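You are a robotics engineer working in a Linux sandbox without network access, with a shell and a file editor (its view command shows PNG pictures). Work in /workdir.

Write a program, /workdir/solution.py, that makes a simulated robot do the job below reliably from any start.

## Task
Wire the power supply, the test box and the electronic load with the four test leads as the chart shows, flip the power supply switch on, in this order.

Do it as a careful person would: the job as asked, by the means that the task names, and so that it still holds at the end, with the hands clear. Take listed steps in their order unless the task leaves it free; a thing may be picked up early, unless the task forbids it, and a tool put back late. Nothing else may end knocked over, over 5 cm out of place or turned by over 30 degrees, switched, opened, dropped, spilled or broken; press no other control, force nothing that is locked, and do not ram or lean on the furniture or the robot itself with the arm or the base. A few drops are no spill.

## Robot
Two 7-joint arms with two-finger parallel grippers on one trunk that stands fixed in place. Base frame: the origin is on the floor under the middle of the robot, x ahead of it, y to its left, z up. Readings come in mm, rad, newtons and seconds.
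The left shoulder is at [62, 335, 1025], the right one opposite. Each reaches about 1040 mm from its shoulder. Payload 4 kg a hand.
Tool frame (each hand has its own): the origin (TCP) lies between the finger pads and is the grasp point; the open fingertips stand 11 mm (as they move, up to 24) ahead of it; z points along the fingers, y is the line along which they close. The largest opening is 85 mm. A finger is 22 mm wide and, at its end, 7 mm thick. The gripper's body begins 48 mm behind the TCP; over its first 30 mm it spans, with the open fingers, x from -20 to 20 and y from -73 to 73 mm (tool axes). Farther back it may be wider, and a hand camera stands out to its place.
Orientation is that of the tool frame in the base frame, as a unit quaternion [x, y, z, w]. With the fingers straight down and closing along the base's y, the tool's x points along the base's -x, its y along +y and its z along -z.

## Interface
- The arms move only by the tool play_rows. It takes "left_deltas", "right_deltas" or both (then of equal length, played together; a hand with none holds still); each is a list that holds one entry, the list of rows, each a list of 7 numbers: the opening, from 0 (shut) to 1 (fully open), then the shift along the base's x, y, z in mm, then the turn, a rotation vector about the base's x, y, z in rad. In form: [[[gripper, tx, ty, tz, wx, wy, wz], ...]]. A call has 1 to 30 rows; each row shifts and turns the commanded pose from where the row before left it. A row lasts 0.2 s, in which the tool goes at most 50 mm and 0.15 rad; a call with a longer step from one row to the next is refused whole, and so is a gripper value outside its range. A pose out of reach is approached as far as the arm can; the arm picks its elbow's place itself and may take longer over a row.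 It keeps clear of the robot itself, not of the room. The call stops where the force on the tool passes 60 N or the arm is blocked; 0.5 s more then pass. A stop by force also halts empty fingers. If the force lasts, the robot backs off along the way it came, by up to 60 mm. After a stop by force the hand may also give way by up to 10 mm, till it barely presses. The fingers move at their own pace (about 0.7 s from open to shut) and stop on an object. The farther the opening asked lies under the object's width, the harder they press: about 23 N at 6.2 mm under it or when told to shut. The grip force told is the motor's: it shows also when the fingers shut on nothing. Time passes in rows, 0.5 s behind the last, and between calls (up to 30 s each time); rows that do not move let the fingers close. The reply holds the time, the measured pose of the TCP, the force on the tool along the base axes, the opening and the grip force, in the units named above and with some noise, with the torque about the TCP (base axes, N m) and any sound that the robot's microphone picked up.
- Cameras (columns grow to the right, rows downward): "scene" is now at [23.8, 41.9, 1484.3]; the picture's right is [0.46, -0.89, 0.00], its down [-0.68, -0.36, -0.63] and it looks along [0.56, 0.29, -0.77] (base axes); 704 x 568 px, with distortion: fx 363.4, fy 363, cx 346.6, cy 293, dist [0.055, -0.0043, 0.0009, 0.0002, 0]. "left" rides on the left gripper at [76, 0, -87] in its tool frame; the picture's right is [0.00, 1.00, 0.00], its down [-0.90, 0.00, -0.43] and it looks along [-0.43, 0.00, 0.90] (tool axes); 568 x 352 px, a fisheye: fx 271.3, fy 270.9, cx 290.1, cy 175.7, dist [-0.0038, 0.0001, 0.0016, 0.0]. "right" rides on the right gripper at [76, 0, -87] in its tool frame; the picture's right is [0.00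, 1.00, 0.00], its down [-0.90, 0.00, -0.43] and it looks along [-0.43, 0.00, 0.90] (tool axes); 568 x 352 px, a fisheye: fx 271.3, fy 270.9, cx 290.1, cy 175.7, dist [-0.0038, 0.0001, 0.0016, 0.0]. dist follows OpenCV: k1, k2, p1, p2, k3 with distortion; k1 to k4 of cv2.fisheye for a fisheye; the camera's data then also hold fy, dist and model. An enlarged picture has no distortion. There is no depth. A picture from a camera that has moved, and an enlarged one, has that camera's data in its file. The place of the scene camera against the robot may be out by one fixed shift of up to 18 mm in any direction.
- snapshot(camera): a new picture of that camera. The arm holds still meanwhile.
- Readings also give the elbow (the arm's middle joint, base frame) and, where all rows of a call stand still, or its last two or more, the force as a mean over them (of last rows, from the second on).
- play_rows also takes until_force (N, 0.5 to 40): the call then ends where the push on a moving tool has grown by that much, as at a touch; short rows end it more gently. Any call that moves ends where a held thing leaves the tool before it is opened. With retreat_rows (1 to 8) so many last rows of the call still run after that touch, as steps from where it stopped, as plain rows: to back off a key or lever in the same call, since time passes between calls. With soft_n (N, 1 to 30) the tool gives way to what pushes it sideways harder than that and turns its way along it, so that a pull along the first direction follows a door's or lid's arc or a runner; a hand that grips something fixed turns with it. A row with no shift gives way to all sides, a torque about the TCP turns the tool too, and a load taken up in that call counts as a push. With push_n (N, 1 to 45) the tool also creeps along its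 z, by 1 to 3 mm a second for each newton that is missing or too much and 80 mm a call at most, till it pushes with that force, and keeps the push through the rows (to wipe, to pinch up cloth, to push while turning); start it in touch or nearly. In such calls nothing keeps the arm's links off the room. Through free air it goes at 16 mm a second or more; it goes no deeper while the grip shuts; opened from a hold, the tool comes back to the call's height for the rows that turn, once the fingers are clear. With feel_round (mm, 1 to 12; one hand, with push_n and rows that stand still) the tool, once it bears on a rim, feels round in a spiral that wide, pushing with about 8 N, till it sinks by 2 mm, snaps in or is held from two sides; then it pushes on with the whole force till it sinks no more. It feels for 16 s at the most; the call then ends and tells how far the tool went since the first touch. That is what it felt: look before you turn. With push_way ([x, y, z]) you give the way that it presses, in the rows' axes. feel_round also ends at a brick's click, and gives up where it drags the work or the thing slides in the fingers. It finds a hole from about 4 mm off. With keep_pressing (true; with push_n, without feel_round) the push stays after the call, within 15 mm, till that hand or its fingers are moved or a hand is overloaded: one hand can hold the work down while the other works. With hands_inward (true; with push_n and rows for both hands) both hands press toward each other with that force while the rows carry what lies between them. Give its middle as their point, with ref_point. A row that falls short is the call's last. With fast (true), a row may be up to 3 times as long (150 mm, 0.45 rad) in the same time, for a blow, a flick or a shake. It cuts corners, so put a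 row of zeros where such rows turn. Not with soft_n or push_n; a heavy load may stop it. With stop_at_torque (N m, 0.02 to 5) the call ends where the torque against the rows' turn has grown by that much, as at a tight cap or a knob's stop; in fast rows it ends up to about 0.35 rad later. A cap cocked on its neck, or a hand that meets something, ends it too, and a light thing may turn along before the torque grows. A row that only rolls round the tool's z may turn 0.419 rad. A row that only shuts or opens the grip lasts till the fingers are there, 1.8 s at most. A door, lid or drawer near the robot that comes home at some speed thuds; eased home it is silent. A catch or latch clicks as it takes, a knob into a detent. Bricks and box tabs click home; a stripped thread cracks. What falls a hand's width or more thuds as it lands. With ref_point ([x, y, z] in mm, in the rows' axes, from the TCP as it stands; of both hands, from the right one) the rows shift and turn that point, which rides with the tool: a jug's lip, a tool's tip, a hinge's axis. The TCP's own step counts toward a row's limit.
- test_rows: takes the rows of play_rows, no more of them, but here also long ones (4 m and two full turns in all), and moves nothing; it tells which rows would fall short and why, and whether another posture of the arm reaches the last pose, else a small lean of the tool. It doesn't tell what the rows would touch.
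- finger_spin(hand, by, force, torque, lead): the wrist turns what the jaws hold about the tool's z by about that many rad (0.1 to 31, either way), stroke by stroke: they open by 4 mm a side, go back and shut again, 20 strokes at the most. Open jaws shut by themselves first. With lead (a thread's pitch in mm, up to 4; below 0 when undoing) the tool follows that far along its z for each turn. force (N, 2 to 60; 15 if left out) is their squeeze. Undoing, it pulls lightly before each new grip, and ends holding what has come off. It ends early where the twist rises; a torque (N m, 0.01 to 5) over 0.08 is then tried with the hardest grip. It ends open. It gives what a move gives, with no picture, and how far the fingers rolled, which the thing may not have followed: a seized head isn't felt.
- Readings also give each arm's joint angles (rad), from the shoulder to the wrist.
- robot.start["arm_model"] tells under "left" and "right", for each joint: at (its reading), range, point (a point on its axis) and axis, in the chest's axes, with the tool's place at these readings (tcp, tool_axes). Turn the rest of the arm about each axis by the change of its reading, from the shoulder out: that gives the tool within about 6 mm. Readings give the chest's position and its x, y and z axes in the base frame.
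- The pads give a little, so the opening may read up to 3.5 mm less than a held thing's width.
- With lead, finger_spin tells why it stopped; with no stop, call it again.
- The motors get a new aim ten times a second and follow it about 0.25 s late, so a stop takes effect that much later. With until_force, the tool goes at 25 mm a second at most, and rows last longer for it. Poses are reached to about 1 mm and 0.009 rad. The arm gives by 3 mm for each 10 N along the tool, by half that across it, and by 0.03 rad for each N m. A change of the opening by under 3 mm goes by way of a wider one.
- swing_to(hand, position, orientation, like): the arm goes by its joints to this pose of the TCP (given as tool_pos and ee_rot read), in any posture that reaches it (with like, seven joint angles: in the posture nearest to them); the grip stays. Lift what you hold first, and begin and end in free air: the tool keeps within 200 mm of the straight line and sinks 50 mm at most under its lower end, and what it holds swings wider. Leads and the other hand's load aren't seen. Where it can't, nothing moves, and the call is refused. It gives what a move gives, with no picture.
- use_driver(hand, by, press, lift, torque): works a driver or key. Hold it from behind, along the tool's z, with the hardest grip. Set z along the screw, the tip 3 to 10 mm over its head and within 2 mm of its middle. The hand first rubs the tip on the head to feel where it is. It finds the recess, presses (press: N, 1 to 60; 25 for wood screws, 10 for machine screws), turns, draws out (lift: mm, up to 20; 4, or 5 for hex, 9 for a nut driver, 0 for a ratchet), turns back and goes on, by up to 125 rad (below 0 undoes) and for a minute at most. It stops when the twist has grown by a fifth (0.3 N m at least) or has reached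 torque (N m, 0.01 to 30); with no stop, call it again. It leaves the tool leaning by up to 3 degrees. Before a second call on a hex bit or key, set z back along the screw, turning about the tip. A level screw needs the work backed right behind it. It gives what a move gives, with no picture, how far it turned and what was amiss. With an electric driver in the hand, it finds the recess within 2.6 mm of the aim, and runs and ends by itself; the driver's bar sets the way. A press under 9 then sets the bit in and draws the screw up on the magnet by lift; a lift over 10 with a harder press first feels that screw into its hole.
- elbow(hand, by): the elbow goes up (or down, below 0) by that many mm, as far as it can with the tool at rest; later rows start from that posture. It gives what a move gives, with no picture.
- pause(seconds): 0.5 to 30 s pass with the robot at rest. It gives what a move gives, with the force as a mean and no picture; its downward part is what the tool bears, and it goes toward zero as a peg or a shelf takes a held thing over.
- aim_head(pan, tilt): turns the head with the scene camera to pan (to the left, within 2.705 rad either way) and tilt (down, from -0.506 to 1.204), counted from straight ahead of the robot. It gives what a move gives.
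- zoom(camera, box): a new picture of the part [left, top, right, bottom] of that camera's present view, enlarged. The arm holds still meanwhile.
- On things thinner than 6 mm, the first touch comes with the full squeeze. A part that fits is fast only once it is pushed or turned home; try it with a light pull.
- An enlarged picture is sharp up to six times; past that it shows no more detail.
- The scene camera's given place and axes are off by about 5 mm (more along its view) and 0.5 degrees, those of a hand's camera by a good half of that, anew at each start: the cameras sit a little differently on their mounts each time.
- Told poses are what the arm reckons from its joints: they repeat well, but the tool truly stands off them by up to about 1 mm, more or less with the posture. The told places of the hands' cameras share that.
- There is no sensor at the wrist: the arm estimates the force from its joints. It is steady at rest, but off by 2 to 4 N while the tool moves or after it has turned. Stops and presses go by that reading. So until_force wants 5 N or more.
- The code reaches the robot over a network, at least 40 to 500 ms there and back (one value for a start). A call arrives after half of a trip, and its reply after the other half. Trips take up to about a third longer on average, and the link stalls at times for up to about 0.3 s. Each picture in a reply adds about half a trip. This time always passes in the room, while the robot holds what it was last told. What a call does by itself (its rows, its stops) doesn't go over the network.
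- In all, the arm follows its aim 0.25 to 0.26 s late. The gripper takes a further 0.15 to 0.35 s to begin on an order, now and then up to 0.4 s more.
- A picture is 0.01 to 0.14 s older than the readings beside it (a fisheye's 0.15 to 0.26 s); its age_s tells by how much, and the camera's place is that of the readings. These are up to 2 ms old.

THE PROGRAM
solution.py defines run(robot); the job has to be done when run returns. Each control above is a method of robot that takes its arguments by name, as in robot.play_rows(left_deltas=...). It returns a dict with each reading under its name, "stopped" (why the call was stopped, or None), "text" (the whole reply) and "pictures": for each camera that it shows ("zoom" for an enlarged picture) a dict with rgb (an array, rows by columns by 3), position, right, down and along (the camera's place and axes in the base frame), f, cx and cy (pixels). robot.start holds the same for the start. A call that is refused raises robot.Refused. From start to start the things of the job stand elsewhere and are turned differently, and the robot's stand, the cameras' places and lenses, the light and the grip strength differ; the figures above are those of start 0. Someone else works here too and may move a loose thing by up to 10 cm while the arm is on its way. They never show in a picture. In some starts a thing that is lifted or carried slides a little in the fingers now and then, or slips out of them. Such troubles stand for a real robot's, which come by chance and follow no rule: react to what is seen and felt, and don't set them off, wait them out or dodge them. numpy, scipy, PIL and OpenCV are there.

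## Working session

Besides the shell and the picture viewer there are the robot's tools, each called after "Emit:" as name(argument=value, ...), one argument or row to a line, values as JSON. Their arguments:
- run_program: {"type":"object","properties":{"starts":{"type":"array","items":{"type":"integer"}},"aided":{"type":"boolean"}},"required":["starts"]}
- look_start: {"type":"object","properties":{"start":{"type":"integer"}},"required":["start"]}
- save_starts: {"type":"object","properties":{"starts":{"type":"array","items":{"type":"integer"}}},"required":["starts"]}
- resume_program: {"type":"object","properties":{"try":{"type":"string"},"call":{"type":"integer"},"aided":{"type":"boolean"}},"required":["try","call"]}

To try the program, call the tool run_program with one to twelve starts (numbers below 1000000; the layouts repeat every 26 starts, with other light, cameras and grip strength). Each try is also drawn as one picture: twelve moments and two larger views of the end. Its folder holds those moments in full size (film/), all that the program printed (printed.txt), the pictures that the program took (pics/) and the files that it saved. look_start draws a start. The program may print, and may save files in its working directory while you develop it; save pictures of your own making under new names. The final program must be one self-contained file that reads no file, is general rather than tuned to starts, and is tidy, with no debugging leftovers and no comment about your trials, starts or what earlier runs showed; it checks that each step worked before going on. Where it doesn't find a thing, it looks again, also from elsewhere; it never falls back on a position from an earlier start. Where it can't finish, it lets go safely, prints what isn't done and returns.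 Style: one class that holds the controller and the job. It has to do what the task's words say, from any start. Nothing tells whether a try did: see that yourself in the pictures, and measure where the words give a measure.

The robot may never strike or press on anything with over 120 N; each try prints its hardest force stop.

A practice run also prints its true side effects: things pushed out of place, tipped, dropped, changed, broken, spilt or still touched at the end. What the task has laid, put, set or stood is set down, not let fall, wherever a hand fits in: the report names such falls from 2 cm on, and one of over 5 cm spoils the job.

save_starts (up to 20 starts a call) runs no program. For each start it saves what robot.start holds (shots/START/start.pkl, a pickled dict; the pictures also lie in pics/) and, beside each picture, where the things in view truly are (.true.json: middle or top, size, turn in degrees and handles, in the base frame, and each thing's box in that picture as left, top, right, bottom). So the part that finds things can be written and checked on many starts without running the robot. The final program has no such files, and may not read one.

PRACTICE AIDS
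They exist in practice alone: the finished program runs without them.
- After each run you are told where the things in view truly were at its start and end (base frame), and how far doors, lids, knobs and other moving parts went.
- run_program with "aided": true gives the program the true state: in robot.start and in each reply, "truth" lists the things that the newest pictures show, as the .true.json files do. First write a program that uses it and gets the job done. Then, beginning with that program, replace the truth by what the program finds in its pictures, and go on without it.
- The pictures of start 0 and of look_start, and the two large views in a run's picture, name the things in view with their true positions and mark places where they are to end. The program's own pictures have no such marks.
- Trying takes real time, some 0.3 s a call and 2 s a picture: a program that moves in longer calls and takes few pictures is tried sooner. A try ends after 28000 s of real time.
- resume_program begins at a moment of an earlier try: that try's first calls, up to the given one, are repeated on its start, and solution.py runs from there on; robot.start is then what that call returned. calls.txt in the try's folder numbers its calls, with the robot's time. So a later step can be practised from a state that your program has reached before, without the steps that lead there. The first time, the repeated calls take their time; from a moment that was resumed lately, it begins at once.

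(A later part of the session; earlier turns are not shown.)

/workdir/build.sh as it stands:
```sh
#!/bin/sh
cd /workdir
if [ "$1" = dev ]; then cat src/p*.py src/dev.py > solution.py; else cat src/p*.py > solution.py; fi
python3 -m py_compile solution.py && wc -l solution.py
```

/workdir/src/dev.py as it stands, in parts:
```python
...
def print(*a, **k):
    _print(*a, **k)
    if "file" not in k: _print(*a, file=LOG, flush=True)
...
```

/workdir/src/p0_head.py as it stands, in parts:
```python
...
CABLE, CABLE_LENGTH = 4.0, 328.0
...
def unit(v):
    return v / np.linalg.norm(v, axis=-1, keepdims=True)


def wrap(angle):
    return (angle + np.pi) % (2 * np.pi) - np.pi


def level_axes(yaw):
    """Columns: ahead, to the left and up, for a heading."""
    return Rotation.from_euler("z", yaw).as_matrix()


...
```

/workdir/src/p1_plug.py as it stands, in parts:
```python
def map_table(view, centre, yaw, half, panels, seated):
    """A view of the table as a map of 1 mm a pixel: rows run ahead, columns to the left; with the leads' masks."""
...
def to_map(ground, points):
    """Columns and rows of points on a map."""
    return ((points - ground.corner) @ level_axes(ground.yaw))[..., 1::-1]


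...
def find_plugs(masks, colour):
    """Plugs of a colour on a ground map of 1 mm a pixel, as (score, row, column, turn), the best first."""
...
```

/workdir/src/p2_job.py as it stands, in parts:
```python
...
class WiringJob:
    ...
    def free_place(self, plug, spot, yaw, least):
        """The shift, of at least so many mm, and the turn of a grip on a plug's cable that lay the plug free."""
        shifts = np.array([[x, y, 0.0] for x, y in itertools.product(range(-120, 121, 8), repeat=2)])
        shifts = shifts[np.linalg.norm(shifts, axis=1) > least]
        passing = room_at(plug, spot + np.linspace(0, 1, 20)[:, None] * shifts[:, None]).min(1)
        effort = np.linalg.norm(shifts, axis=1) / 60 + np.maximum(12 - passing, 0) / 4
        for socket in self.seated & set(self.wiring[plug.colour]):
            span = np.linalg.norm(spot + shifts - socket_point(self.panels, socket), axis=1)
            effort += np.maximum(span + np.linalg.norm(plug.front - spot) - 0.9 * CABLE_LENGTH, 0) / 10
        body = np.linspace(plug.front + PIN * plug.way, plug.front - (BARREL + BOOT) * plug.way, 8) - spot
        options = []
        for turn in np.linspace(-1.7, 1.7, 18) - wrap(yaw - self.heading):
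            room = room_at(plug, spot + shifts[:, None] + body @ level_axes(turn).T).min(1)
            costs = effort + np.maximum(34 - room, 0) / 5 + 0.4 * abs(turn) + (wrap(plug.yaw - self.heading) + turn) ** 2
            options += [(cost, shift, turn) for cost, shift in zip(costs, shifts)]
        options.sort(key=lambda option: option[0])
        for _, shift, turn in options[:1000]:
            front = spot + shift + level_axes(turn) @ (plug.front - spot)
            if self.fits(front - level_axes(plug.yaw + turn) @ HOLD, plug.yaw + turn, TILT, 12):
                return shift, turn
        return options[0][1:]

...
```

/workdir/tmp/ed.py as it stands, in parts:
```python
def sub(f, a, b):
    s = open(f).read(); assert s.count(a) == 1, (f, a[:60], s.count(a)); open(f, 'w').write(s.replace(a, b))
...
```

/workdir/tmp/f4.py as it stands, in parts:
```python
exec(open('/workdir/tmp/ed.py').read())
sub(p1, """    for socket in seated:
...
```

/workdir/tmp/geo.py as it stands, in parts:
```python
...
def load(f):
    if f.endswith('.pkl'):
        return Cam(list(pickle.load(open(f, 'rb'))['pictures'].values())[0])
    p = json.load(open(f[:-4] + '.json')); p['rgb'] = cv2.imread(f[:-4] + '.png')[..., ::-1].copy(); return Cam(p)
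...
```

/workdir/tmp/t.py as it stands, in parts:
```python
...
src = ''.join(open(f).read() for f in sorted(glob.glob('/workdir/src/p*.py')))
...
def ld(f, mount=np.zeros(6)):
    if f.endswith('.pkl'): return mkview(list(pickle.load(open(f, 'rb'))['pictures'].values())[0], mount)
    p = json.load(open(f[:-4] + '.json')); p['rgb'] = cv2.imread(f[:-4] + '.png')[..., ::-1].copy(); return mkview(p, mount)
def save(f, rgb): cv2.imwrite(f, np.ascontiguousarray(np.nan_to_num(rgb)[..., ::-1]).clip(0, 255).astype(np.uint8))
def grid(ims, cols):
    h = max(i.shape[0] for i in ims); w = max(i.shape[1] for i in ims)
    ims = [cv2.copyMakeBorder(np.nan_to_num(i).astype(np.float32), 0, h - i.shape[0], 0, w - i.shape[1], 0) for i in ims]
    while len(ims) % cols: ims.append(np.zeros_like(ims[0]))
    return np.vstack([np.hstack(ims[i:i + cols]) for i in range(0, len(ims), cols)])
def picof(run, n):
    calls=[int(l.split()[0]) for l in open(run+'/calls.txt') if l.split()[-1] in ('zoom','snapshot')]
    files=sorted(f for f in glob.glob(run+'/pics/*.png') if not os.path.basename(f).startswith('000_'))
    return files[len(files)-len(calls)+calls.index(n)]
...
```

```bash
cd /workdir && cat src/dev.py; cat tmp/ed.py; cat tmp/plan.py; cat tmp/drag.py; cat tmp/t.py; cat tmp/brief.py
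```

```text
# ---- practice only ----
import pickle, time, traceback
np.set_printoptions(precision=1, suppress=True, linewidth=200)
MODE = "full"
RESUME = []
LOG = open("log.txt", "w"); JOINTS = open("joints.txt", "w")
def log(*a):
    print(*a, file=LOG, flush=True)
class Proxy:
    def __init__(s, robot):
        s.r = robot; s.start = robot.start; s.Refused = robot.Refused; s.n = 0; s.truth = robot.start.get("truth", []); s.t = 0; s.all = {}; s.hist = [(0, s.truth)]
    def __getattr__(s, name):
        def call(**k):
            rep = getattr(s.r, name)(**k); s.n += 1
            if rep.get("truth") is not None and name in ("zoom", "snapshot"):
                s.truth = rep["truth"]; s.hist.append((s.n, s.truth))
                for t in s.truth:
                    o = s.all.get(t["name"])
                    if o and "screw" not in t["name"] and "plug" not in t["name"] and "lead" not in t["name"] and np.linalg.norm(np.subtract(o["centre"], t["centre"])) > 1.5: log("   !!MOVED #%d" % s.n, t["name"], o["centre"], t["centre"])
                    s.all[t["name"]] = t
            s.t = rep.get("time", s.t)
            extra = [l for l in rep["text"].splitlines() if l.startswith("heard")]
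            why = str(rep.get("stopped")).replace("the force on the tool changed by as much as was asked", "touch").split("; the commanded")[0]
            if rep.get("stopped") or extra: log("   #%d" % s.n, why if rep.get("stopped") else "", *extra)
            if "left_joint angles" in rep: print(s.n, *[np.array(rep[h + k]).round(2).tolist() for h in SIDE for k in ("_joint angles", "_tool_pos")], file=JOINTS, flush=True)
            if name == "play_rows":
                for l in rep["text"].splitlines():
                    if "short" in l: log("   #%d SHORT" % s.n, l[:260], np.array(rep["left_joint angles"]), np.array(rep["right_joint angles"]))
            return rep
        return call
def true_plugs(P, colour=None):
    out = []
    for t in P.truth:
        if t["name"].endswith(" plug") and (colour is None or t["name"].startswith(colour)):
            a = np.radians(t["yaw"] + 90); out.append((np.array(t["centre"]) + 11 * np.array([np.cos(a), np.sin(a), 0]), a, t))
    return out
_calibrate, _sight, _spix = calibrate, sight_sockets, socket_pixel
def calibrate(s, p, h, d):
    r = _calibrate(s, p, h, d); log("calib n", len(s), "z %.1f" % r[0]["box"].origin[2], "mount", r[1][:3], np.degrees(r[1][3:]).round(2), "misfit %.2f" % r[2]); return r
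def sight_sockets(v, p):
    r = _sight(v, p); log("  sighted", list(r)); return r
_plan = plan_moves
def plan_moves(*a):
    r = _plan(*a); log("      plan", [s for p, s in r]); return r
class Dev(WiringJob):
    def tag(s): return "[#%d t%.0f %s]" % (s.robot.n, s.robot.t, s.hand[0])
    def show_panels(s):
        for n, name, first, deep in (("supply", "power supply", 14, 70), ("box", "test box", 85, 75), ("load", "electronic load", 26, 70)):
            t = s.robot.all.get(name); p = s.panels[n]; e = ""
            if t:
                a = np.radians(t["yaw"] + 90); o = np.array([*t["centre"][:2], 782]) + level_axes(a) @ [-deep, first, 0]
                e = ("err", (p.origin - o) @ level_axes(a), round(np.degrees(wrap(p.yaw - a)), 1))
            log("   ", n, p.origin, round(np.degrees(p.yaw), 1), *e)
    def find_bench(s):
        super().find_bench(); log(s.tag(), "bench", s.wiring); s.show_panels()
    def find_box(s):
        super().find_box(); log(s.tag(), "box"); s.show_panels()
    def free_wrist(s):
        j = np.array(s.now[s.hand + "_joint angles"]); super().free_wrist()
        if j[5] > 0: log(s.tag(), "FLIPPED", j, np.array(s.now[s.hand + "_joint angles"]))
    def survey(s, i):
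        super().survey(i); log(s.tag(), "survey", i); s.show_panels()
    def see_plugs(s, centre, yaw, half, colours):
        r = super().see_plugs(centre, yaw, half, colours)
        pickle.dump(dict(centre=centre, yaw=yaw, half=half, colours=colours, mount=s.mounts[s.hand], panels=s.panels, seated=set(s.seated), truth=s.robot.truth, hand=s.hand), open("see_%03d.pkl" % s.robot.n, "wb"))
        log(s.tag(), "see", centre, half)
        for p in r:
            T = true_plugs(s.robot, p.colour); e = ""
            if T:
                f, a, t = min(T, key=lambda x: np.linalg.norm(x[0] - p.front)); e = ("err", (p.front - f) @ level_axes(a), round(np.degrees(wrap(p.yaw - a))), "tilt", t["tilt"])
            log("     ", p.colour, "%.2f" % p.score, p.front[:2], round(np.degrees(p.yaw)), {c: round(x) for c, x in p.clutter.items() if x > 0.5}, "AWK" * p.awkward, "" if p.free else "HEMMED", p.under or "", *e)
        return r
    def pick_up(s, plug, *a, **k):
        s.picks += 1
        if s.picks > 20: raise RuntimeError("enough")
        log(s.tag(), "PICK", plug.colour, plug.front[:2]); return super().pick_up(plug, *a, **k)
    def grip(s, o):
        super().grip(o); log(s.tag(), "grip", o, "->", s.width(), s.now[s.hand + "_grasp_force"], s.pose()[0], s.force())
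    def see_held_plug(s):
        v, h = super().see_held_plug(); s.held = h; pos, ax = s.pose(); f = pos + ax @ h.front; e = ""
        pickle.dump(dict(mount=s.mounts[s.hand], pos=pos, axes=ax, panels=s.panels, truth=s.robot.truth, socket=s.cur), open("held_%03d.pkl" % s.robot.n, "wb"))
        T = true_plugs(s.robot)
        if T:
            tf, a, t = min(T, key=lambda x: np.linalg.norm(x[0] - f)); e = ("err", (f - tf) @ level_axes(a), "tilt", t["tilt"])
        w = tool_axes(0, TILT) @ h.way
        log(s.tag(), "held slip", tool_axes(0, TILT) @ h.front - HOLD, "yaw,pitch", np.degrees(w[1:]), "q %.2f" % h.quality, *e)
        return v, h
    cur = None; picks = 0
    def plug_in(s, socket):
        global socket_pixel
        def sp(v, m, y, sh):
            r = _spix(v, m, y, sh); log("      socket", None if r is None else (on_plane(v, r, m, level_axes(y)[:, 0]) - m) @ level_axes(y)); return r
        s.cur = socket; log(s.tag(), "PLUG_IN", socket); socket_pixel = sp
        try: super().plug_in(socket)
        finally: socket_pixel = _spix
    def push_home(s, socket, target):
        ahead = level_axes(s.approach(socket)[0])[:, 0]; held = getattr(s, "held", WELL_HELD); s.ax = level_axes(s.approach(socket)[0]); s.f0 = s.force()
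        s.watch = (target, held, ahead); s.seq = ["%.1f/%.0f" % (s.gap(target, held.front, ahead), -s.force() @ ahead)]; r = None; s.side = []
        try:
            r = super().push_home(socket, target)
            return r
        finally: s.watch = None; log(s.tag(), "push", r, *s.seq); log("      side R%.1f" % RELIEF, *s.side)
    def draw_out(s, plug, *a):
        log(s.tag(), "DRAW", plug.colour, plug.front[:2]); return super().draw_out(plug, *a)
    def free_place(s, plug, spot, yaw, least):
        r = super().free_place(plug, spot, yaw, least); log("      grip at %.0f" % np.linalg.norm(spot - plug.front), "yaw %.0f" % np.degrees(wrap(yaw - s.heading)), "shift", r[0] @ level_axes(s.heading), "turn %.0f" % np.degrees(r[1])); return r
    def pull_out(s, socket, gap):
        log(s.tag(), "PULL_OUT", socket); super().pull_out(socket, gap); log(s.tag(), "pulled", s.width(), s.force())
    def track(s, view, socket, share):
        o = socket_point(s.panels, socket); r = super().track(view, socket, share); log("      track", share, None if r is None else socket_point(s.panels, socket) - o); return r
    def see_socket(s, socket):
        global plug_in_socket
        keep = plug_in_socket
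        def f(v, p, y):
            r = keep(v, p, y); e = ""
            pickle.dump(dict(mount=s.mounts[s.hand], point=p, yaw=y, truth=s.robot.truth, socket=socket), open("sock_%03d.pkl" % s.robot.n, "wb"))
            T = true_plugs(s.robot)
            if T:
                tf, a, t = min(T, key=lambda x: np.linalg.norm(x[0] - p)); e = ("true", (p - tf) @ level_axes(y), t["tilt"])
            log(s.tag(), "SOCKET", socket, "gap %.1f q %.2f" % r, *e); return r
        plug_in_socket = f
        try: return super().see_socket(socket)
        finally: plug_in_socket = keep
    watch = None
    def step(s, *a, **k):
        r = super().step(*a, **k)
        if s.watch:
            target, held, ahead = s.watch; s.seq.append("%.1f/%.0f%s" % (s.gap(target, held.front, ahead), -s.force() @ ahead, "*" * s.snapped)); s.side.append("%.0f,%.0f" % tuple(((s.force() - s.f0) @ s.ax)[1:]))
        elif "until_force" in k and not r: log("      guarded", s.pose()[0], s.force())
        return r
    def wire(s, instrument):
        if MODE == "switch":
            s.take_over(instrument); s.survey(instrument); return True
        log(s.tag(), "WIRE", instrument); return super().wire(instrument)
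    def switch_on(s):
        log(s.tag(), "SWITCH")
        try: super().switch_on()
        finally: log(s.tag(), "switch", s.robot.all.get("power supply switch", {}).get("now"))
_print = print
def print(*a, **k):
    _print(*a, **k)
    if "file" not in k: _print(*a, file=LOG, flush=True)
def resumed(robot):
    import glob
    best = None
    for name in RESUME:
        r, n = name.split(":"); r = "/workdir/runs/" + r.replace("_", "_start")
        t = [l.split() for l in open(r + "/calls.txt") if l.split()[0] == n][0]
        d = pickle.load(open(r + "/see_%03d.pkl" % int(n), "rb"))
        miss = min(np.linalg.norm(np.array(robot.start[h + "_tool_pos"])[:2] - d["centre"][:2]) for h in SIDE)
        tt = [float(x) for x in t[1:] if x.replace(".", "").isdigit()][0]
        if best is None or abs(tt - robot.start["time"]) < best[0]: best = (abs(tt - robot.start["time"]), d, int(n))
    d = best[1]; P = Proxy(robot); st = dict(robot.start)
    st["pictures"] = {c: robot.snapshot(camera=c)["pictures"][c] for c in ("scene", "left", "right")}
    if "arm_model" not in st: st["arm_model"] = pickle.load(open("/workdir/shots/0/start.pkl", "rb"))["arm_model"]
    P.start = st; P.n = best[2] + 3; job = Dev(P); job.hand = d.get("hand", "left"); job.panels = job.surveys[job.hand] = d["panels"]; job.mounts[job.hand] = d["mount"]
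    job.seated = set(d["seated"]); job.heading = d["panels"]["box"].yaw
    job.wiring = {'red': [0, 2], 'black': [1, 3], 'yellow': [6, 9], 'blue': [7, 8]}; job.survey = lambda i: None
    return P, job, "supply" if set(d["colours"]) & {"red", "black"} else "load"
def run(robot):
    t = time.time()
    if RESUME: P, job, side = resumed(robot)
    else: P = Proxy(robot); job = Dev(P)
    try:
        if RESUME: job.wire(side); job.park()
        else: job.run()
    except Exception: traceback.print_exc(file=LOG); LOG.flush(); print("CRASH", traceback.format_exc()[-150:])
    finally: pickle.dump(P.hist, open("hist.pkl", "wb"))
    print("end", job.tag(), sorted(job.seated), "real %.0f" % (time.time() - t))
def sub(f, a, b):
    s = open(f).read(); assert s.count(a) == 1, (f, a[:60], s.count(a)); open(f, 'w').write(s.replace(a, b))
def between(f, a, b, new):
    s = open(f).read(); i = s.index(a); j = s.index(b, i); open(f, 'w').write(s[:i] + new + s[j:])
p0, p1, p2, dev = ['/workdir/src/' + n for n in ('p0_head.py', 'p1_plug.py', 'p2_job.py', 'dev.py')]
exec(open('/workdir/tmp/t.py').read().replace("exec(compile(src","src=src.replace('    return [(loose[socket], socket) for socket in min(itertools.permutations(loose), key=cost)]','    return [(o,round(float(cost(o)),2),[round(float(risk(s,o[:i])),2) for i,s in enumerate(o)]) for o in sorted(itertools.permutations(loose), key=cost)[:NB]], {s:p.under for s,p in loose.items() if p.under}')\nexec(compile(src"))
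W={'red': [0, 2], 'black': [1, 3], 'yellow': [6, 9], 'blue': [7, 8]}
done=set(); NB=int(sys.argv[1]); only=[int(a) for a in sys.argv[2:]]; out=[]
for r in sorted(glob.glob('/workdir/runs/019_*')+glob.glob('/workdir/runs/02*_*'))[::-1]:
    for f in sorted(glob.glob(r+'/see_*.pkl')):
        d=pickle.load(open(f,'rb')); key=(int(r.split('start')[1])%26,tuple(sorted(d['colours'])))
        if only and key[0] not in only: continue
        if d['half']<100 or len(key[1])<2 or key in done or any(set(W[c])&d['seated'] for c in key[1]): continue
        try: v=ld(picof(r,int(f[-7:-4])),d['mount'])
        except Exception: continue
        job=WiringJob.__new__(WiringJob); job.panels=d['panels']; job.seated=d['seated']; job.heading=d['panels']['box'].yaw; job.wiring=W; job.look=lambda *a:v
        P=job.see_plugs(d['centre'],d['yaw'],165,d['colours'])
        if len(P)==4:
            done.add(key); o,u=plan_moves(P,W,d['seated'],d['panels']); out.append((key[0],' '.join(''.join(map(str,a))+' %s %s'%(c,k) for a,c,k in o),u or ''))
for o in sorted(out,key=lambda o:o[:2]): print(*o)
exec(open('/workdir/tmp/t.py').read())
ims=[]
for a in sys.argv[2:]:
    r,ns=a.split(':'); r=glob.glob('/workdir/runs/'+r.replace('_','_start'))[0]
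    for n in ns.split(','):
        n=int(n); d=pickle.load(open(r+'/see_%03d.pkl'%n,'rb')); v=ld(picof(r,n),d['mount']); half=d['half']
        job=WiringJob.__new__(WiringJob); job.panels=d['panels']; job.seated=d['seated']; job.heading=d['panels']['box'].yaw; job.wiring={'red': [0, 2], 'black': [1, 3], 'yellow': [6, 9], 'blue': [7, 8]}; job.look=lambda *a:v
        t=time.time(); plugs=job.see_plugs(d['centre'],d['yaw'],half,d['colours']); 
        g=map_table(v,d['centre'],d['yaw'],half,job.panels,job.seated); pts=from_map(g,np.moveaxis(np.mgrid[:2*half+1,:2*half+1],0,-1))
        o=np.nan_to_num(pick(cv2.GaussianBlur(v.rgb,(0,0),.8),project(v,pts))); o*=110/np.median(o[g.usable]); o[~g.usable]*=0.7
        P=lambda x:tuple(int(round(q)) for q in to_map(g,x))
        for p in plugs:
            cv2.circle(o,P(p.front),2,(0,255,0) if p.free else (255,0,255),-1)
            if not p.free:
                for q in p.cable: cv2.circle(o,P(q),1,(255,255,255),-1)
                try:
                    spot,yaw=job.cable_grip(p,20); sh,turn=job.free_place(p,spot,yaw,20)
                except Failed as e: print(a,n,e); continue
                f=spot+sh+level_axes(turn)@(p.front-spot); w=level_axes(turn)@p.way
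                cv2.circle(o,P(spot),3,(255,255,0),1); cv2.line(o,P(spot),P(spot+sh),(255,255,0),1); cv2.line(o,P(f),P(f-28*w),(0,255,255) if p.colour in('black','blue') else (255,160,160),3)
        o=o[::-1,::-1].copy(); cv2.putText(o,'%s %d %.1fs'%(a.split(':')[0],n,time.time()-t),(4,14),0,0.5,(255,255,255),1); ims.append(o)
save('/workdir/tmp/a.png',grid(ims,int(sys.argv[1])))
import sys, glob, json, pickle, time, os
import numpy as np, cv2
from types import SimpleNamespace
np.set_printoptions(precision=2, suppress=True, linewidth=170)
src = ''.join(open(f).read() for f in sorted(glob.glob('/workdir/src/p*.py')))
exec(compile(src, 'core', 'exec'))
def mkview(p, mount=np.zeros(6)):
    u, _, vt = np.linalg.svd(np.array([p['right'], p['down'], p['along']], float).T); R = u @ vt
    return SimpleNamespace(rgb=np.asarray(p['rgb'], np.float32), place=np.array(p['position'], float) + R @ mount[:3], axes=R @ Rotation.from_rotvec(mount[3:]).as_matrix(),
        focal=np.array([p['f'], p.get('fy', p['f'])]), centre=np.array([p['cx'], p['cy']]), model=p.get('model'), dist=np.array(p.get('dist', []), float))
def ld(f, mount=np.zeros(6)):
    if f.endswith('.pkl'): return mkview(list(pickle.load(open(f, 'rb'))['pictures'].values())[0], mount)
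    p = json.load(open(f[:-4] + '.json')); p['rgb'] = cv2.imread(f[:-4] + '.png')[..., ::-1].copy(); return mkview(p, mount)
def save(f, rgb): cv2.imwrite(f, np.ascontiguousarray(np.nan_to_num(rgb)[..., ::-1]).clip(0, 255).astype(np.uint8))
def grid(ims, cols):
    h = max(i.shape[0] for i in ims); w = max(i.shape[1] for i in ims)
    ims = [cv2.copyMakeBorder(np.nan_to_num(i).astype(np.float32), 0, h - i.shape[0], 0, w - i.shape[1], 0) for i in ims]
    while len(ims) % cols: ims.append(np.zeros_like(ims[0]))
    return np.vstack([np.hstack(ims[i:i + cols]) for i in range(0, len(ims), cols)])
def picof(run, n):
    calls=[int(l.split()[0]) for l in open(run+'/calls.txt') if l.split()[-1] in ('zoom','snapshot')]
    files=sorted(f for f in glob.glob(run+'/pics/*.png') if not os.path.basename(f).startswith('000_'))
    return files[len(files)-len(calls)+calls.index(n)]
def ground_map(view, centre, yaw, half, step):
    ahead, left = np.meshgrid(*(np.arange(-h, h + step / 2, step) for h in half), indexing="ij")
    points = centre + np.stack([ahead, left, 0 * ahead], -1) @ level_axes(yaw).T
    return points, project(view, points)
import sys,glob,re
for a in sys.argv[1:]:
  for r in sorted(glob.glob('/workdir/runs/'+(a.replace('_','_start') if '_' in a else a+'_*'))):
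    print('==',r.split('/')[-1]); L=open(r+'/log.txt').read().splitlines(); sock=None
    for l in L:
        show=False
        if 'PLUG_IN' in l: sock=l.split()[-1]
        if any(k in l for k in ('MOVED','Trying','Looking','SHORT','Not done','Traceback','Error','pop','thud','blocked','DRAW','grip at','60 N','PULL','FLIPPED')): show=True
        if ' push ' in l:
            f=[float(x.strip('*').split('/')[1]) for x in l.split('push')[1].split()[1:]]
            show = '*' not in l or max(f)>15.5 or 'True' not in l
        if 'SOCKET' in l:
            m=re.search(r'gap (\S+) q (\S+)',l); show=float(m[1])>2.2 or float(m[2])<0.58
        if 'held slip' in l:
            n=[float(x) for x in re.findall(r'-?\d+\.\d*',l.split('slip')[1])]
            show=abs(n[0])>3 or abs(n[1])>2 or abs(n[2])>2.5 or abs(n[3])>2.5 or abs(n[4])>4 or n[5]<0.65
        if show: print('  s%s'%sock,l.strip()[:170])
```

```bash
cd /workdir && cat > tmp/f5.py <<'EOF'
exec(open('/workdir/tmp/ed.py').read())
sub(p2, """        effort = np.linalg.norm(shifts, axis=1) / 60 + np.maximum(12 - passing, 0) / 4
""", """        effort = np.linalg.norm(shifts, axis=1) / 60 + np.maximum(12 - passing, 0) / 4
        lead = plug.front - spot
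        limp = max(np.linalg.norm(lead) / 75 - 1, 0)  # a long stretch of cable passes on a pull, but no push or turn
        effort += limp * 4 * (1 + unit(shifts) @ unit(lead))
""")
sub(p2, """            effort += np.maximum(span + np.linalg.norm(plug.front - spot) - 0.9 * CABLE_LENGTH, 0) / 10
""", """            effort += np.maximum(span + np.linalg.norm(lead) - 0.9 * CABLE_LENGTH, 0) / 10
""")
sub(p2, """            costs = effort + np.maximum(34 - room, 0) / 5 + 0.4 * abs(turn) + (wrap(plug.yaw - self.heading) + turn) ** 2
""", """            askew = wrap(plug.yaw - self.heading) + turn
            costs = effort + np.maximum(34 - room, 0) / 5 + (0.4 + 4 * limp) * abs(turn) + askew ** 2
""")
sub(p2, """level_axes(turn) @ (plug.front - spot)
""", """level_axes(turn) @ lead
""")
EOF
python3 tmp/f5.py && python3 tmp/drag.py 4 022_139:79,106,119 && grep -n "plan\|DRAW\|PLUG_IN\|see \[" runs/022_start139/log.txt | head -60; sed -n 1,80p tmp/plan_d.txt
```

```text
23:[#25 t46 l] see [547.2  96.6 746.8] 165
28:      plan [0, 2, 3, 1]
30:[#28 t51 l] see [607.3  46.4 746.8] 50
33:[#33 t61 l] PLUG_IN 0
44:[#52 t87 l] see [584.  107.4 746.8] 165
48:      plan [2, 3, 1]
50:[#55 t92 l] see [566.3   4.2 746.8] 50
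53:[#60 t102 l] PLUG_IN 2
64:[#79 t130 l] see [601.2 169.8 746.8] 165
67:      plan [1, 3]
69:[#82 t134 l] see [589.8 191.6 746.8] 50
72:[#87 t144 l] PLUG_IN 1
83:[#106 t170 l] see [619.8 151.2 746.8] 165
85:      plan [3]
86:[#106 t170 l] DRAW black [639.2 155.8]
92:[#119 t193 l] see [625.5 152.9 746.8] 165
94:      plan [3]
95:[#119 t193 l] DRAW black [640.6 155.2]
101:[#132 t217 l] see [626.8 152.8 746.8] 165
103:      plan [3]
104:[#132 t217 l] DRAW black [640.9 156.2]
110:[#145 t240 l] see [627.2 153.3 746.8] 165
112:      plan [3]
113:[#145 t240 l] DRAW black [640.6 156. ]
119:[#158 t264 l] see [626.9 153.2 746.8] 165
121:      plan [3]
122:[#158 t264 l] DRAW black [640.8 156.5]
128:[#171 t288 l] see [627.1 153.6 746.8] 165
130:      plan [3]
131:[#171 t288 l] DRAW black [641.6 155.9]
137:[#184 t311 l] see [627.8 153.3 746.8] 165
139:      plan [3]
140:[#184 t311 l] DRAW black [641.9 156.5]
157:[#206 t347 l] see [628.2 153.8 746.8] 165
159:      plan [3]
160:[#206 t347 l] DRAW black [641.7 156.5]
166:[#219 t370 l] see [628.  153.6 746.8] 165
168:      plan [3]
169:[#219 t370 l] DRAW black [641.6 156.6]
175:[#232 t394 l] see [627.9 153.8 746.8] 165
177:      plan [3]
178:[#232 t394 l] DRAW black [641.5 156.6]
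184:[#245 t417 l] see [627.8 154.  746.8] 165
186:      plan [3]
187:[#245 t417 l] DRAW black [641.1 156.4]
193:[#258 t441 l] see [627.4 153.8 746.8] 165
195:      plan [3]
196:[#258 t441 l] DRAW black [641.8 156.5]
202:[#271 t464 l] see [628.  154.  746.8] 165
204:      plan [3]
205:[#271 t464 l] DRAW black [641.4 157.1]
211:[#284 t488 l] see [627.7 154.5 746.8] 165
213:      plan [3]
214:[#284 t488 l] DRAW black [640.9 156.4]
231:[#306 t524 l] see [627.1 153.9 746.8] 165
233:      plan [3]
234:[#306 t524 l] DRAW black [641.3 156.3]
240:[#319 t547 l] see [627.6 153.7 746.8] 165
242:      plan [3]
243:[#319 t547 l] DRAW black [641.7 156.9]
0 2310 0.76 [0.0, 0.04, 0.08, 0.94] {2: {'blue'}}
0 9687 1.19 [0.03, 0.06, 1.29, 0.1] 
1 2310 0.13 [0.0, 0.06, 0.06, 0.05] 
1 9687 0.72 [0.06, 0.07, 0.01, 0.84] 
2 0231 0.96 [0.03, 0.09, 0.09, 1.12] 
2 7689 0.39 [0.06, 0.0, 0.25, 0.19] 
3 2310 0.7 [0.03, 0.47, 0.07, 0.29] 
3 9768 0.79 [0.0, 0.02, 0.01, 1.1] 
4 1023 0.22 [0.02, 0.01, 0.06, 0.21] 
4 9687 2.22 [0.0, 0.07, 0.66, 2.33] 
5 1023 0.21 [0.03, 0.0, 0.16, 0.08] 
5 6897 0.46 [0.01, 0.05, 0.19, 0.35] 
6 2310 0.88 [0.03, 0.02, 0.09, 1.09] 
6 9876 0.13 [0.02, 0.03, 0.03, 0.07] 
7 1023 0.57 [0.01, 0.01, 0.12, 0.65] 
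7 9876 0.91 [0.07, 0.02, 0.03, 1.14] {9: {'black'}}
8 1023 0.52 [0.04, 0.35, 0.09, 0.14] 
8 7689 0.28 [0.0, 0.08, 0.2, 0.07] {6: {'black'}, 9: {'black'}}
9 0231 1.16 [0.07, 0.16, 0.01, 1.34] {3: {'red'}}
10 2310 0.15 [0.01, 0.03, 0.11, 0.04] 
10 9768 0.07 [0.0, 0.01, 0.02, 0.07] 
11 3021 0.92 [0.0, 0.36, 0.65, 0.12] 
11 6987 2.42 [0.46, 0.08, 1.02, 1.53] {9: {'black'}}
12 1023 0.67 [0.02, 0.01, 0.06, 0.84] 
12 7689 0.27 [0.04, 0.02, 0.1, 0.21] 
13 2310 0.15 [0.01, 0.03, 0.1, 0.06] 
13 9687 1.06 [0.06, 0.11, 1.03, 0.12] {7: {'yellow'}, 8: {'yellow'}}
14 2310 0.21 [0.0, 0.05, 0.06, 0.16] 
14 7689 0.85 [0.0, 0.02, 0.92, 0.13] 
15 2310 0.22 [0.04, 0.02, 0.07, 0.15] 
15 9867 0.17 [0.02, 0.04, 0.02, 0.14] {7: {'black'}}
16 1023 0.21 [0.02, 0.04, 0.11, 0.09] 
16 7968 0.3 [0.01, 0.03, 0.03, 0.34] 
17 1023 1.1 [0.06, 0.07, 0.07, 1.31] 
17 6987 0.78 [0.05, 0.2, 0.2, 0.55] 
18 3102 1.01 [0.03, 0.07, 0.02, 1.29] 
18 6897 0.71 [0.05, 0.2, 0.45, 0.17] 
19 1023 0.27 [0.02, 0.06, 0.08, 0.19] 
19 9768 0.6 [0.01, 0.04, 0.07, 0.71] 
20 2031 0.93 [0.05, 0.02, 0.97, 0.13] {3: {'red'}}
20 6987 0.8 [0.05, 0.11, 0.52, 0.34] 
21 2310 0.64 [0.03, 0.01, 0.08, 0.77] 
21 9867 2.18 [0.0, 0.58, 1.0, 1.23] 
22 1023 0.57 [0.06, 0.01, 0.1, 0.61] 
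22 9867 0.42 [0.02, 0.06, 0.05, 0.44] 
23 2310 0.51 [0.02, 0.04, 0.07, 0.57] 
23 7698 0.86 [0.0, 0.3, 0.14, 0.66] {6: {'black'}}
24 1023 0.2 [0.04, 0.04, 0.12, 0.03] 
24 9876 1.43 [0.04, 0.69, 0.43, 0.61] 
25 2310 0.21 [0.0, 0.09, 0.06, 0.11] 
25 9867 0.55 [0.0, 0.05, 0.2, 0.48] 
```

View /workdir/tmp/a.png

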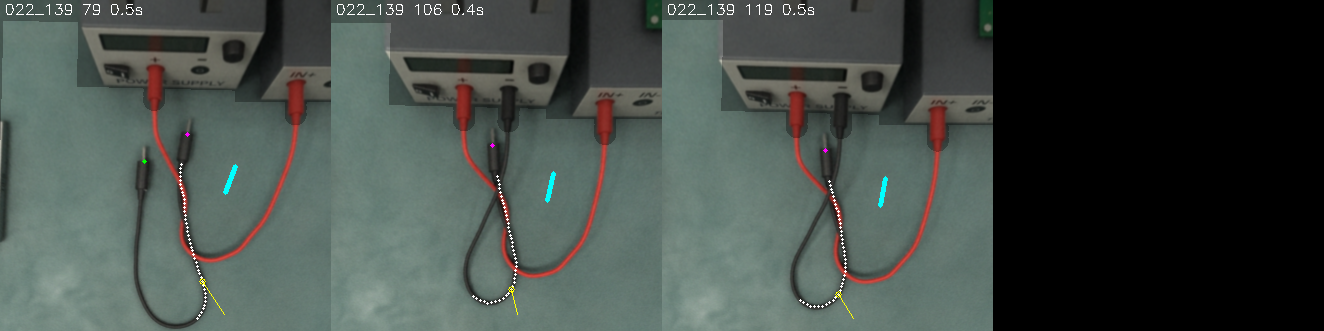

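```bash
cd /workdir && sed -i 's/^RESUME = .*/RESUME = ["022_139:79"]/' src/dev.py && ./build.sh dev
```

```text
1392 solution.py
```

Emit:
resume_program(
  try="022_start139",
  call=79,
  aided=true,
)

```text
start 139: the program ran to its end; ended at 401 s after 172 calls; force stops 0; side effects: none; picture: runs/023_start139/film.png
truly, at the start (base frame, mm): black test lead middle [493.0, 147.0, 744.0]; black plug middle [591.0, 192.0, 746.0], turned -81.0 degrees; black plug middle [602.0, 132.0, 747.0], turned -83.0 degrees; red test lead middle [502.0, 84.0, 744.0]; red plug middle [609.0, 45.0, 746.0], turned -124.0 degrees; red plug middle [565.0, 1.0, 746.0], turned -126.0 degrees; blue test lead middle [478.0, -86.0, 743.0]; blue plug middle [577.0, -46.0, 746.0], turned -85.0 degrees; blue plug middle [586.0, -108.0, 746.0], turned -85.0 degrees; yellow test lead middle [406.0, -198.0, 742.0]; yellow plug middle [507.0, -151.0, 746.0], turned -81.0 degrees; yellow plug middle [511.0, -213.0, 746.0], turned -81.0 degrees; power supply switch middle [676.0, 217.0, 782.0], turned to -12.0 degrees (shut -12.0, open 12.0); new tip middle [535.0, 355.0, 783.0], turned -90.0 degrees; burnt tip middle [615.0, 355.0, 783.0], turned -90.0 degrees; tip stand middle [575.0, 355.0, 751.0], turned 0.0 degrees
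truly, at the end (base frame, mm): black test lead middle [567.0, 86.0, 764.0]; black plug middle [668.0, 143.0, 782.0], turned -89.0 degrees; black plug middle [662.0, 22.0, 782.0], turned -88.0 degrees; red test lead middle [571.0, 101.0, 762.0]; red plug middle [668.0, 183.0, 782.0], turned -89.0 degrees; red plug middle [661.0, 56.0, 782.0], turned -87.0 degrees; blue test lead middle [478.0, -86.0, 743.0]; blue plug middle [577.0, -46.0, 746.0], turned -85.0 degrees; blue plug middle [586.0, -108.0, 746.0], turned -85.0 degrees; yellow test lead middle [406.0, -198.0, 742.0]; yellow plug middle [507.0, -151.0, 746.0], turned -81.0 degrees; yellow plug middle [511.0, -213.0, 746.0], turned -81.0 degrees; power supply switch middle [676.0, 217.0, 782.0], turned to -12.0 degrees (shut -12.0, open 12.0); sleeve nut middle [490.0, 450.0, 747.0], turned -90.0 degrees; tip sleeve middle [490.0, 520.0, 760.0], turned -90.0 degrees; new tip middle [535.0, 355.0, 783.0], turned -90.0 degrees
truly, parts that move: power supply switch turns from -12 (shut) to 12 (open) degrees: -12 at the start, -12 to -12 on the way, -12 at the end
Looking again: the black plug does not lie free where it was seen.
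Looking again: something lies in the way of the black plug.
end [#251 t400 l] [0, 1, 2, 3] real 456
```

```bash
cd /workdir && cut -c1-190 runs/023_start139/log.txt | grep -v "side R\|socket \[" | head -100; cat tmp/show.py; ls runs/023_start139/*.pkl
```

```text
[#82 t0 l] WIRE supply
[#84 t132 l] see [548.2  78.2 746.8] 165
      black 0.85 [633.8 146. ] -9 {'red': 4}   {'red'} err [ 2.1 -0.7 -0.2] 1 tilt 88
      black 0.81 [602.7 190.9] -1 {}    err [ 0.8 -1.9 -0.2] 0 tilt 90
      black 0.67 [593.9 154.4] 165 {'red': 39} AWK HEMMED  err [-38.7   0.6  -0.2] 175 tilt 88
      plan [3, 1]
[#84 t132 l] PICK black [633.8 146. ]
[#87 t136 l] see [619.9 148.2 746.8] 50
      black 0.81 [634.1 146.7] -9 {'red': 18}  HEMMED {'red'} err [ 2.3 -0.  -0.2] 1 tilt 88
Looking again: the black plug does not lie free where it was seen.
[#88 t139 l] grip 21.0 -> 21.6 0.1 [611.9 149.2 852.3] [ 0.2 -0.5  0.9]
[#91 t142 l] see [604.3 169.7 746.8] 165
      black 0.88 [603.9 191.7] -2 {}    err [ 1.9 -1.  -0.2] -1 tilt 90
      black 0.87 [634.  146.7] -10 {'red': 10}  HEMMED {'red'} err [ 2.2  0.  -0.2] 0 tilt 88
      plan [3, 1]
[#91 t142 l] DRAW black [634.  146.7]
      grip at 148 yaw 15 shift [-33.4 -30.6   0. ] turn -9
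[#96 t153 l] grip 0.0 -> 3.6 24.0 [487.2 128.9 765.8] [-1.1 -0.7 -0.8]
[#100 t162 l] grip 14.0 -> 14.3 0.1 [455.7  96.6 766.1] [-0.3 -0.3  1. ]
[#104 t167 l] see [605.1 170.7 746.8] 165
      black 0.82 [598.  193.5] 18 {}    err [ 1.9 -2.3 -0.2] 1 tilt 90
[#106 t169 l] see [548.2  78.2 746.8] 165
      black 0.83 [597.5 192.9] 18 {}    err [ 1.2 -2.8 -0.2] 1 tilt 90
[#108 t172 l] see [555.6 -91.6 746.8] 165
[#110 t175 l] see [540.9 248.1 746.8] 165
      black 0.89 [597.4 193.7] 17 {}    err [ 1.3 -2.  -0.2] 0 tilt 90
[#112 t178 l] see [418.3  72.6 746.8] 165
[#114 t180 l] see [425.7 -97.2 746.8] 165
[#116 t183 l] see [411.  242.5 746.8] 165
      plan [1]
[#116 t183 l] PICK black [598.  193.5]
[#119 t187 l] see [584.6 189.3 746.8] 50
      black 0.86 [597.7 194.2] 18 {}    err [ 1.8 -1.6 -0.2] 1 tilt 90
Looking again: something lies in the way of the black plug.
[#123 t196 l] grip 21.0 -> 20.3 0.0 [576.2 187.2 770.6] [-3.3  0.9  5.2]
[#127 t201 l] see [584.6 189.3 746.8] 165
      black 0.86 [597.7 193.9] 17 {}    err [ 1.7 -1.9 -0.2] 0 tilt 90
[#129 t203 l] see [548.2  78.2 746.8] 165
      black 0.85 [597. 193.] 18 {}    err [ 0.8 -2.6 -0.2] 1 tilt 90
[#131 t206 l] see [555.6 -91.6 746.8] 165
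[#133 t209 l] see [540.9 248.1 746.8] 165
      black 0.89 [597.3 194. ] 17 {}    err [ 1.3 -1.6 -0.2] 0 tilt 90
[#135 t212 l] see [418.3  72.6 746.8] 165
[#137 t214 l] see [425.7 -97.2 746.8] 165
[#139 t217 l] see [411.  242.5 746.8] 165
      plan [1]
[#139 t217 l] DRAW black [597.7 193.9]
      grip at 111 yaw 8 shift [-39.6   9.7   0. ] turn -2
[#144 t229 l] grip 0.0 -> 3.1 24.1 [490.9 165.4 764.5] [-0.8  0.   0.1]
[#148 t237 l] grip 14.0 -> 14.3 0.1 [450.1 173.5 765.6] [-0.4 -0.3  0.8]
[#152 t242 l] see [584.4 189.7 746.8] 165
      black 0.88 [559.3 189.2] 8 {}    err [ 1.2 -1.5 -0.2] 0 tilt 90
[#154 t244 l] see [548.2  78.2 746.8] 165
      black 0.84 [558.  188.1] 9 {'black': 1}    err [-0.2 -2.4 -0.2] 1 tilt 90
[#156 t247 l] see [555.6 -91.6 746.8] 165
[#158 t250 l] see [540.9 248.1 746.8] 165
      black 0.91 [558.9 189.4] 8 {}    err [ 0.8 -1.3 -0.2] 0 tilt 90
[#160 t253 l] see [418.3  72.6 746.8] 165
[#162 t256 l] see [425.7 -97.2 746.8] 165
[#164 t259 l] see [411.  242.5 746.8] 165
      plan [1]
[#164 t259 l] PICK black [559.3 189.2]
[#167 t262 l] see [545.5 187.2 746.8] 50
      black 0.89 [559.  189.6] 9 {}    err [ 1.  -1.1 -0.2] 1 tilt 90
      black 0.78 [591.2 163.2] 29 {'red': 33}  HEMMED {'red'} err [ 2.1 -2.  -0.2] -3 tilt 88
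[#171 t271 l] grip 0.0 -> 12.7 23.9 [536.7 186.2 767.8] [-0.6 -0.2  0.4]
[#172 t273 l] PLUG_IN 1
[#176 t277 l] held slip [-0.7 -0.3 -0.3] yaw,pitch [-0.1  0.2] q 0.73 err [ 1.5 -0.5  0.9] tilt 90
   #178 stopped in row 11 (left hand): touch
      guarded [653.2 147.6 801.8] [-0.5  0.  -0.9]
   #183  heard: snap
[#184 t289 l] push True 6.0/0 6.0/7 5.7/9 4.8/12 2.6/10 0.9/11* 1.0/0*
[#185 t291 l] grip 21.0 -> 20.8 0.1 [658.4 149.3 803.5] [ 0.2  1.5 -0.4]
      track 0.3 [-0.2 -0.2  0. ]
[#189 t296 l] SOCKET 1 gap -0.0 q 0.74 true [ 2.2 -0.4  0.4] 90
[#191 t299 l] see [545.   16.2 746.8] 165
      black 0.69 [595.7 167.8] 38 {'red': 47, 'black': 11}  HEMMED {'red'} err [ 5.9 -3.  -0.2] -3 tilt 87
      plan [3]
[#191 t299 l] DRAW black [595.7 167.8]
      grip at 116 yaw -48 shift [  7.  -24.3   0. ] turn -15
[#196 t310 l] grip 0.0 -> 3.6 23.8 [488.7 122.9 764.5] [-0.8  1.1 -1.1]
[#200 t317 l] grip 14.0 -> 14.3 0.2 [496.5  98.2 765.5] [0.6 0.1 0.4]
[#204 t323 l] see [584.6 159.3 746.8] 165
      black 0.66 [575.1 170.4] 62 {'red': 22, 'black': 10}  HEMMED {'red'} err [-0.3 -2.3 -1.2] 0 tilt 85
      plan [3]
[#204 t323 l] DRAW black [575.1 170.4]
      grip at 60 yaw 57 shift [ 14.3 -40.7   0. ] turn -40
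[#209 t335 l] grip 0.0 -> 2.9 23.4 [545.7 118.5 764.8] [ 0.5 -0.8  0. ]
[#213 t344 l] grip 14.0 -> 14.0 0.0 [562.   78.2 765.9] [-0.5  0.2  0.4]
[#217 t349 l] see [568.4 158.1 746.8] 165
      black 0.88 [620.1  97.2] 18 {}   {'red'} err [ 1.4 -0.9 -0.2] -1 tilt 90
      plan [3]
[#217 t349 l] PICK black [620.1  97.2]
[#220 t352 l] see [606.8  92.8 746.8] 50
      black 0.85 [619.3  97.2] 20 {}    err [ 0.7 -0.6 -0.2] 1 tilt 90
[#224 t361 l] grip 0.0 -> 12.7 23.8 [598.1  89.7 767.7] [-0.6  1.1  0.9]
[#225 t363 l] PLUG_IN 3
[#229 t368 l] held slip [-0.4 -0.9  0.1] yaw,pitch [-0.   0.1] q 0.71 err [ 0.9 -1.   1.4] tilt 90
   #231 stopped in row 10 (left hand): touch
      guarded [646.5  21.1 802.9] [-1.1 -1.5 -0.9]
exec(open('/workdir/tmp/t.py').read())
# usage: show.py cols size run:n,n,n run:n ...
cols,size=int(sys.argv[1]),int(sys.argv[2]); ims=[]
for a in sys.argv[3:]:
    r,ns=a.split(':'); r=glob.glob('/workdir/runs/'+r.replace('_','_start'))[0]
    for n in ns.split(','):
        im=cv2.imread(picof(r,int(n)))[...,::-1]; k=size/im.shape[1]; im=cv2.resize(im,None,fx=k,fy=k,interpolation=cv2.INTER_AREA).copy()
        cv2.putText(im,a.split(':')[0]+' #'+n,(4,16),0,0.5,(255,255,0),1); ims.append(im)
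save('/workdir/tmp/a.png',grid(ims,cols))
runs/023_start139/held_176.pkl
runs/023_start139/held_229.pkl
runs/023_start139/hist.pkl
runs/023_start139/see_084.pkl
runs/023_start139/see_087.pkl
runs/023_start139/see_091.pkl
runs/023_start139/see_104.pkl
runs/023_start139/see_106.pkl
runs/023_start139/see_108.pkl
runs/023_start139/see_110.pkl
runs/023_start139/see_112.pkl
runs/023_start139/see_114.pkl
runs/023_start139/see_116.pkl
runs/023_start139/see_119.pkl
runs/023_start139/see_127.pkl
runs/023_start139/see_129.pkl
runs/023_start139/see_131.pkl
runs/023_start139/see_133.pkl
runs/023_start139/see_135.pkl
runs/023_start139/see_137.pkl
runs/023_start139/see_139.pkl
runs/023_start139/see_152.pkl
runs/023_start139/see_154.pkl
runs/023_start139/see_156.pkl
runs/023_start139/see_158.pkl
runs/023_start139/see_160.pkl
runs/023_start139/see_162.pkl
runs/023_start139/see_164.pkl
runs/023_start139/see_167.pkl
runs/023_start139/see_191.pkl
runs/023_start139/see_204.pkl
runs/023_start139/see_217.pkl
runs/023_start139/see_220.pkl
runs/023_start139/sock_189.pkl
runs/023_start139/sock_241.pkl
runs/023_start139/sock_243.pkl
runs/023_start139/sock_245.pkl
runs/023_start139/sock_247.pkl
runs/023_start139/sock_249.pkl
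```

```bash
cd /workdir && python3 tmp/show.py 4 400 023_139:84,91,104,119,152,191,204,217
```

```text
(no output)
```

View /workdir/tmp/a.png

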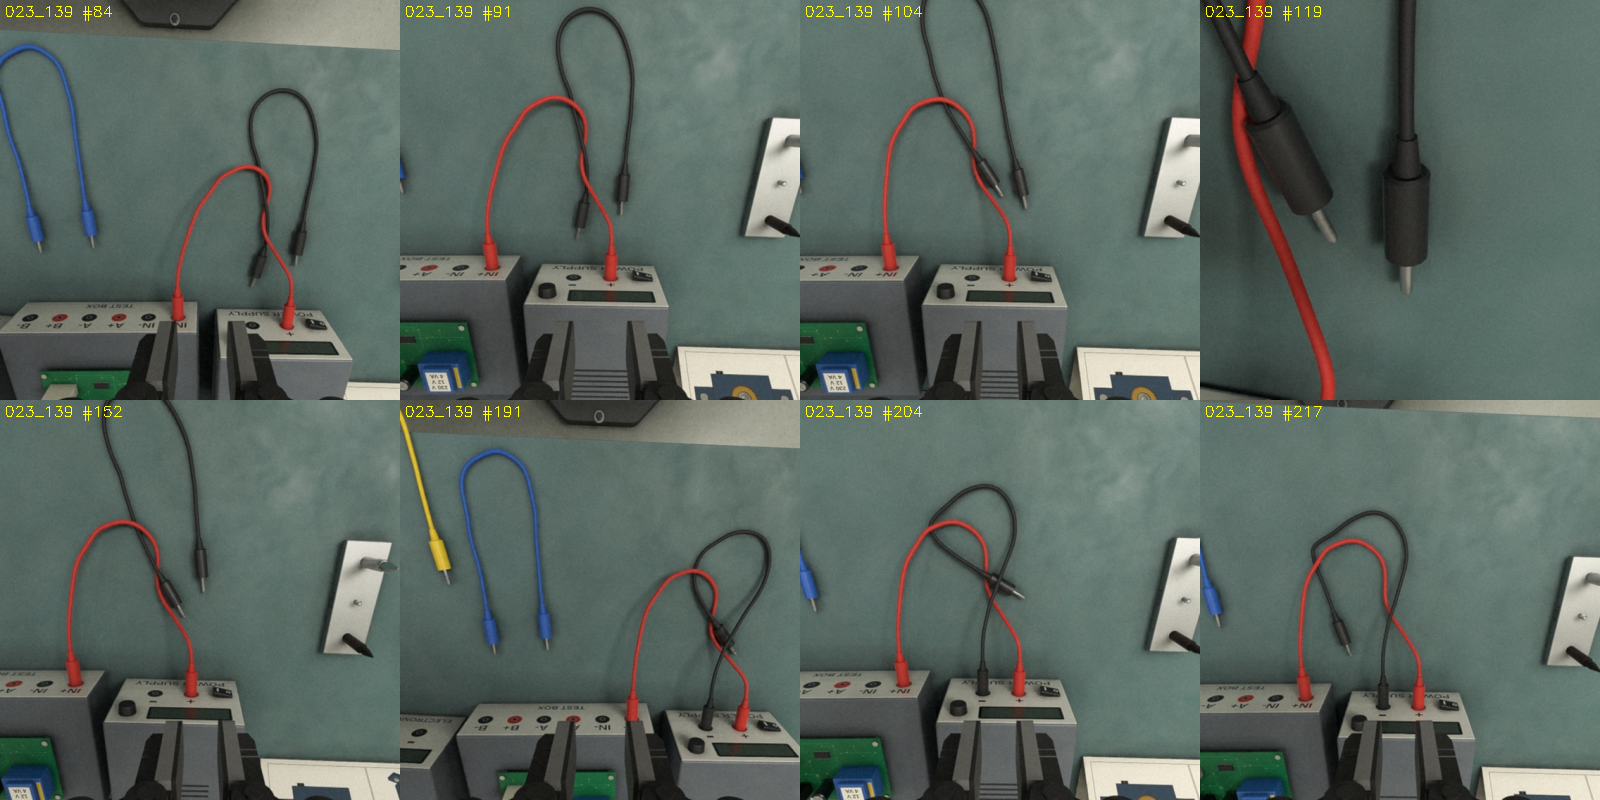

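```bash
cd /workdir && cat > tmp/dbg.py <<'EOF'
exec(open('/workdir/tmp/t.py').read().replace("exec(compile(src","src=src.replace('if score > 0.62 and','if score > 0.4 and')\nexec(compile(src"))
ims=[]
for a in sys.argv[1:]:
    r,ns=a.split(':'); r=glob.glob('/workdir/runs/'+r.replace('_','_start'))[0]
    for n in ns.split(','):
        n=int(n); d=pickle.load(open(r+'/see_%03d.pkl'%n,'rb')); v=ld(picof(r,n),d['mount']); half=d['half']
        g=map_table(v,d['centre'],d['yaw'],half,d['panels'],d['seated'])
        f=find_plugs(g.masks,'black'); print(n,[np.round(x,2).tolist() for x in f])
        o=np.dstack([g.masks['red'],g.masks['black'],g.masks['black']])*255; o[~g.usable]=60
        c=to_map(g,np.array([598,170,746.]))
        o=cv2.getRectSubPix(o.astype(np.float32),(130,130),tuple(map(float,c)))
        ims.append(cv2.resize(o[::-1,::-1],None,fx=3,fy=3,interpolation=cv2.INTER_NEAREST))
save('/workdir/tmp/a.png',grid(ims,4))
EOF
python3 tmp/dbg.py 023_139:104,106,110,152
```

```text
104 [[0.82, 159.62, 188.33, 0.26], [0.58, 148.84, 158.44, 0.54]]
106 [[0.83, 220.78, 277.88, 0.27], [0.61, 211.14, 249.44, 0.54]]
110 [[0.89, 220.26, 108.47, 0.25], [0.62, 208.68, 78.51, 0.58]]
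152 [[0.88, 140.43, 165.68, 0.1], [0.6, 171.05, 139.31, 0.48]]
```

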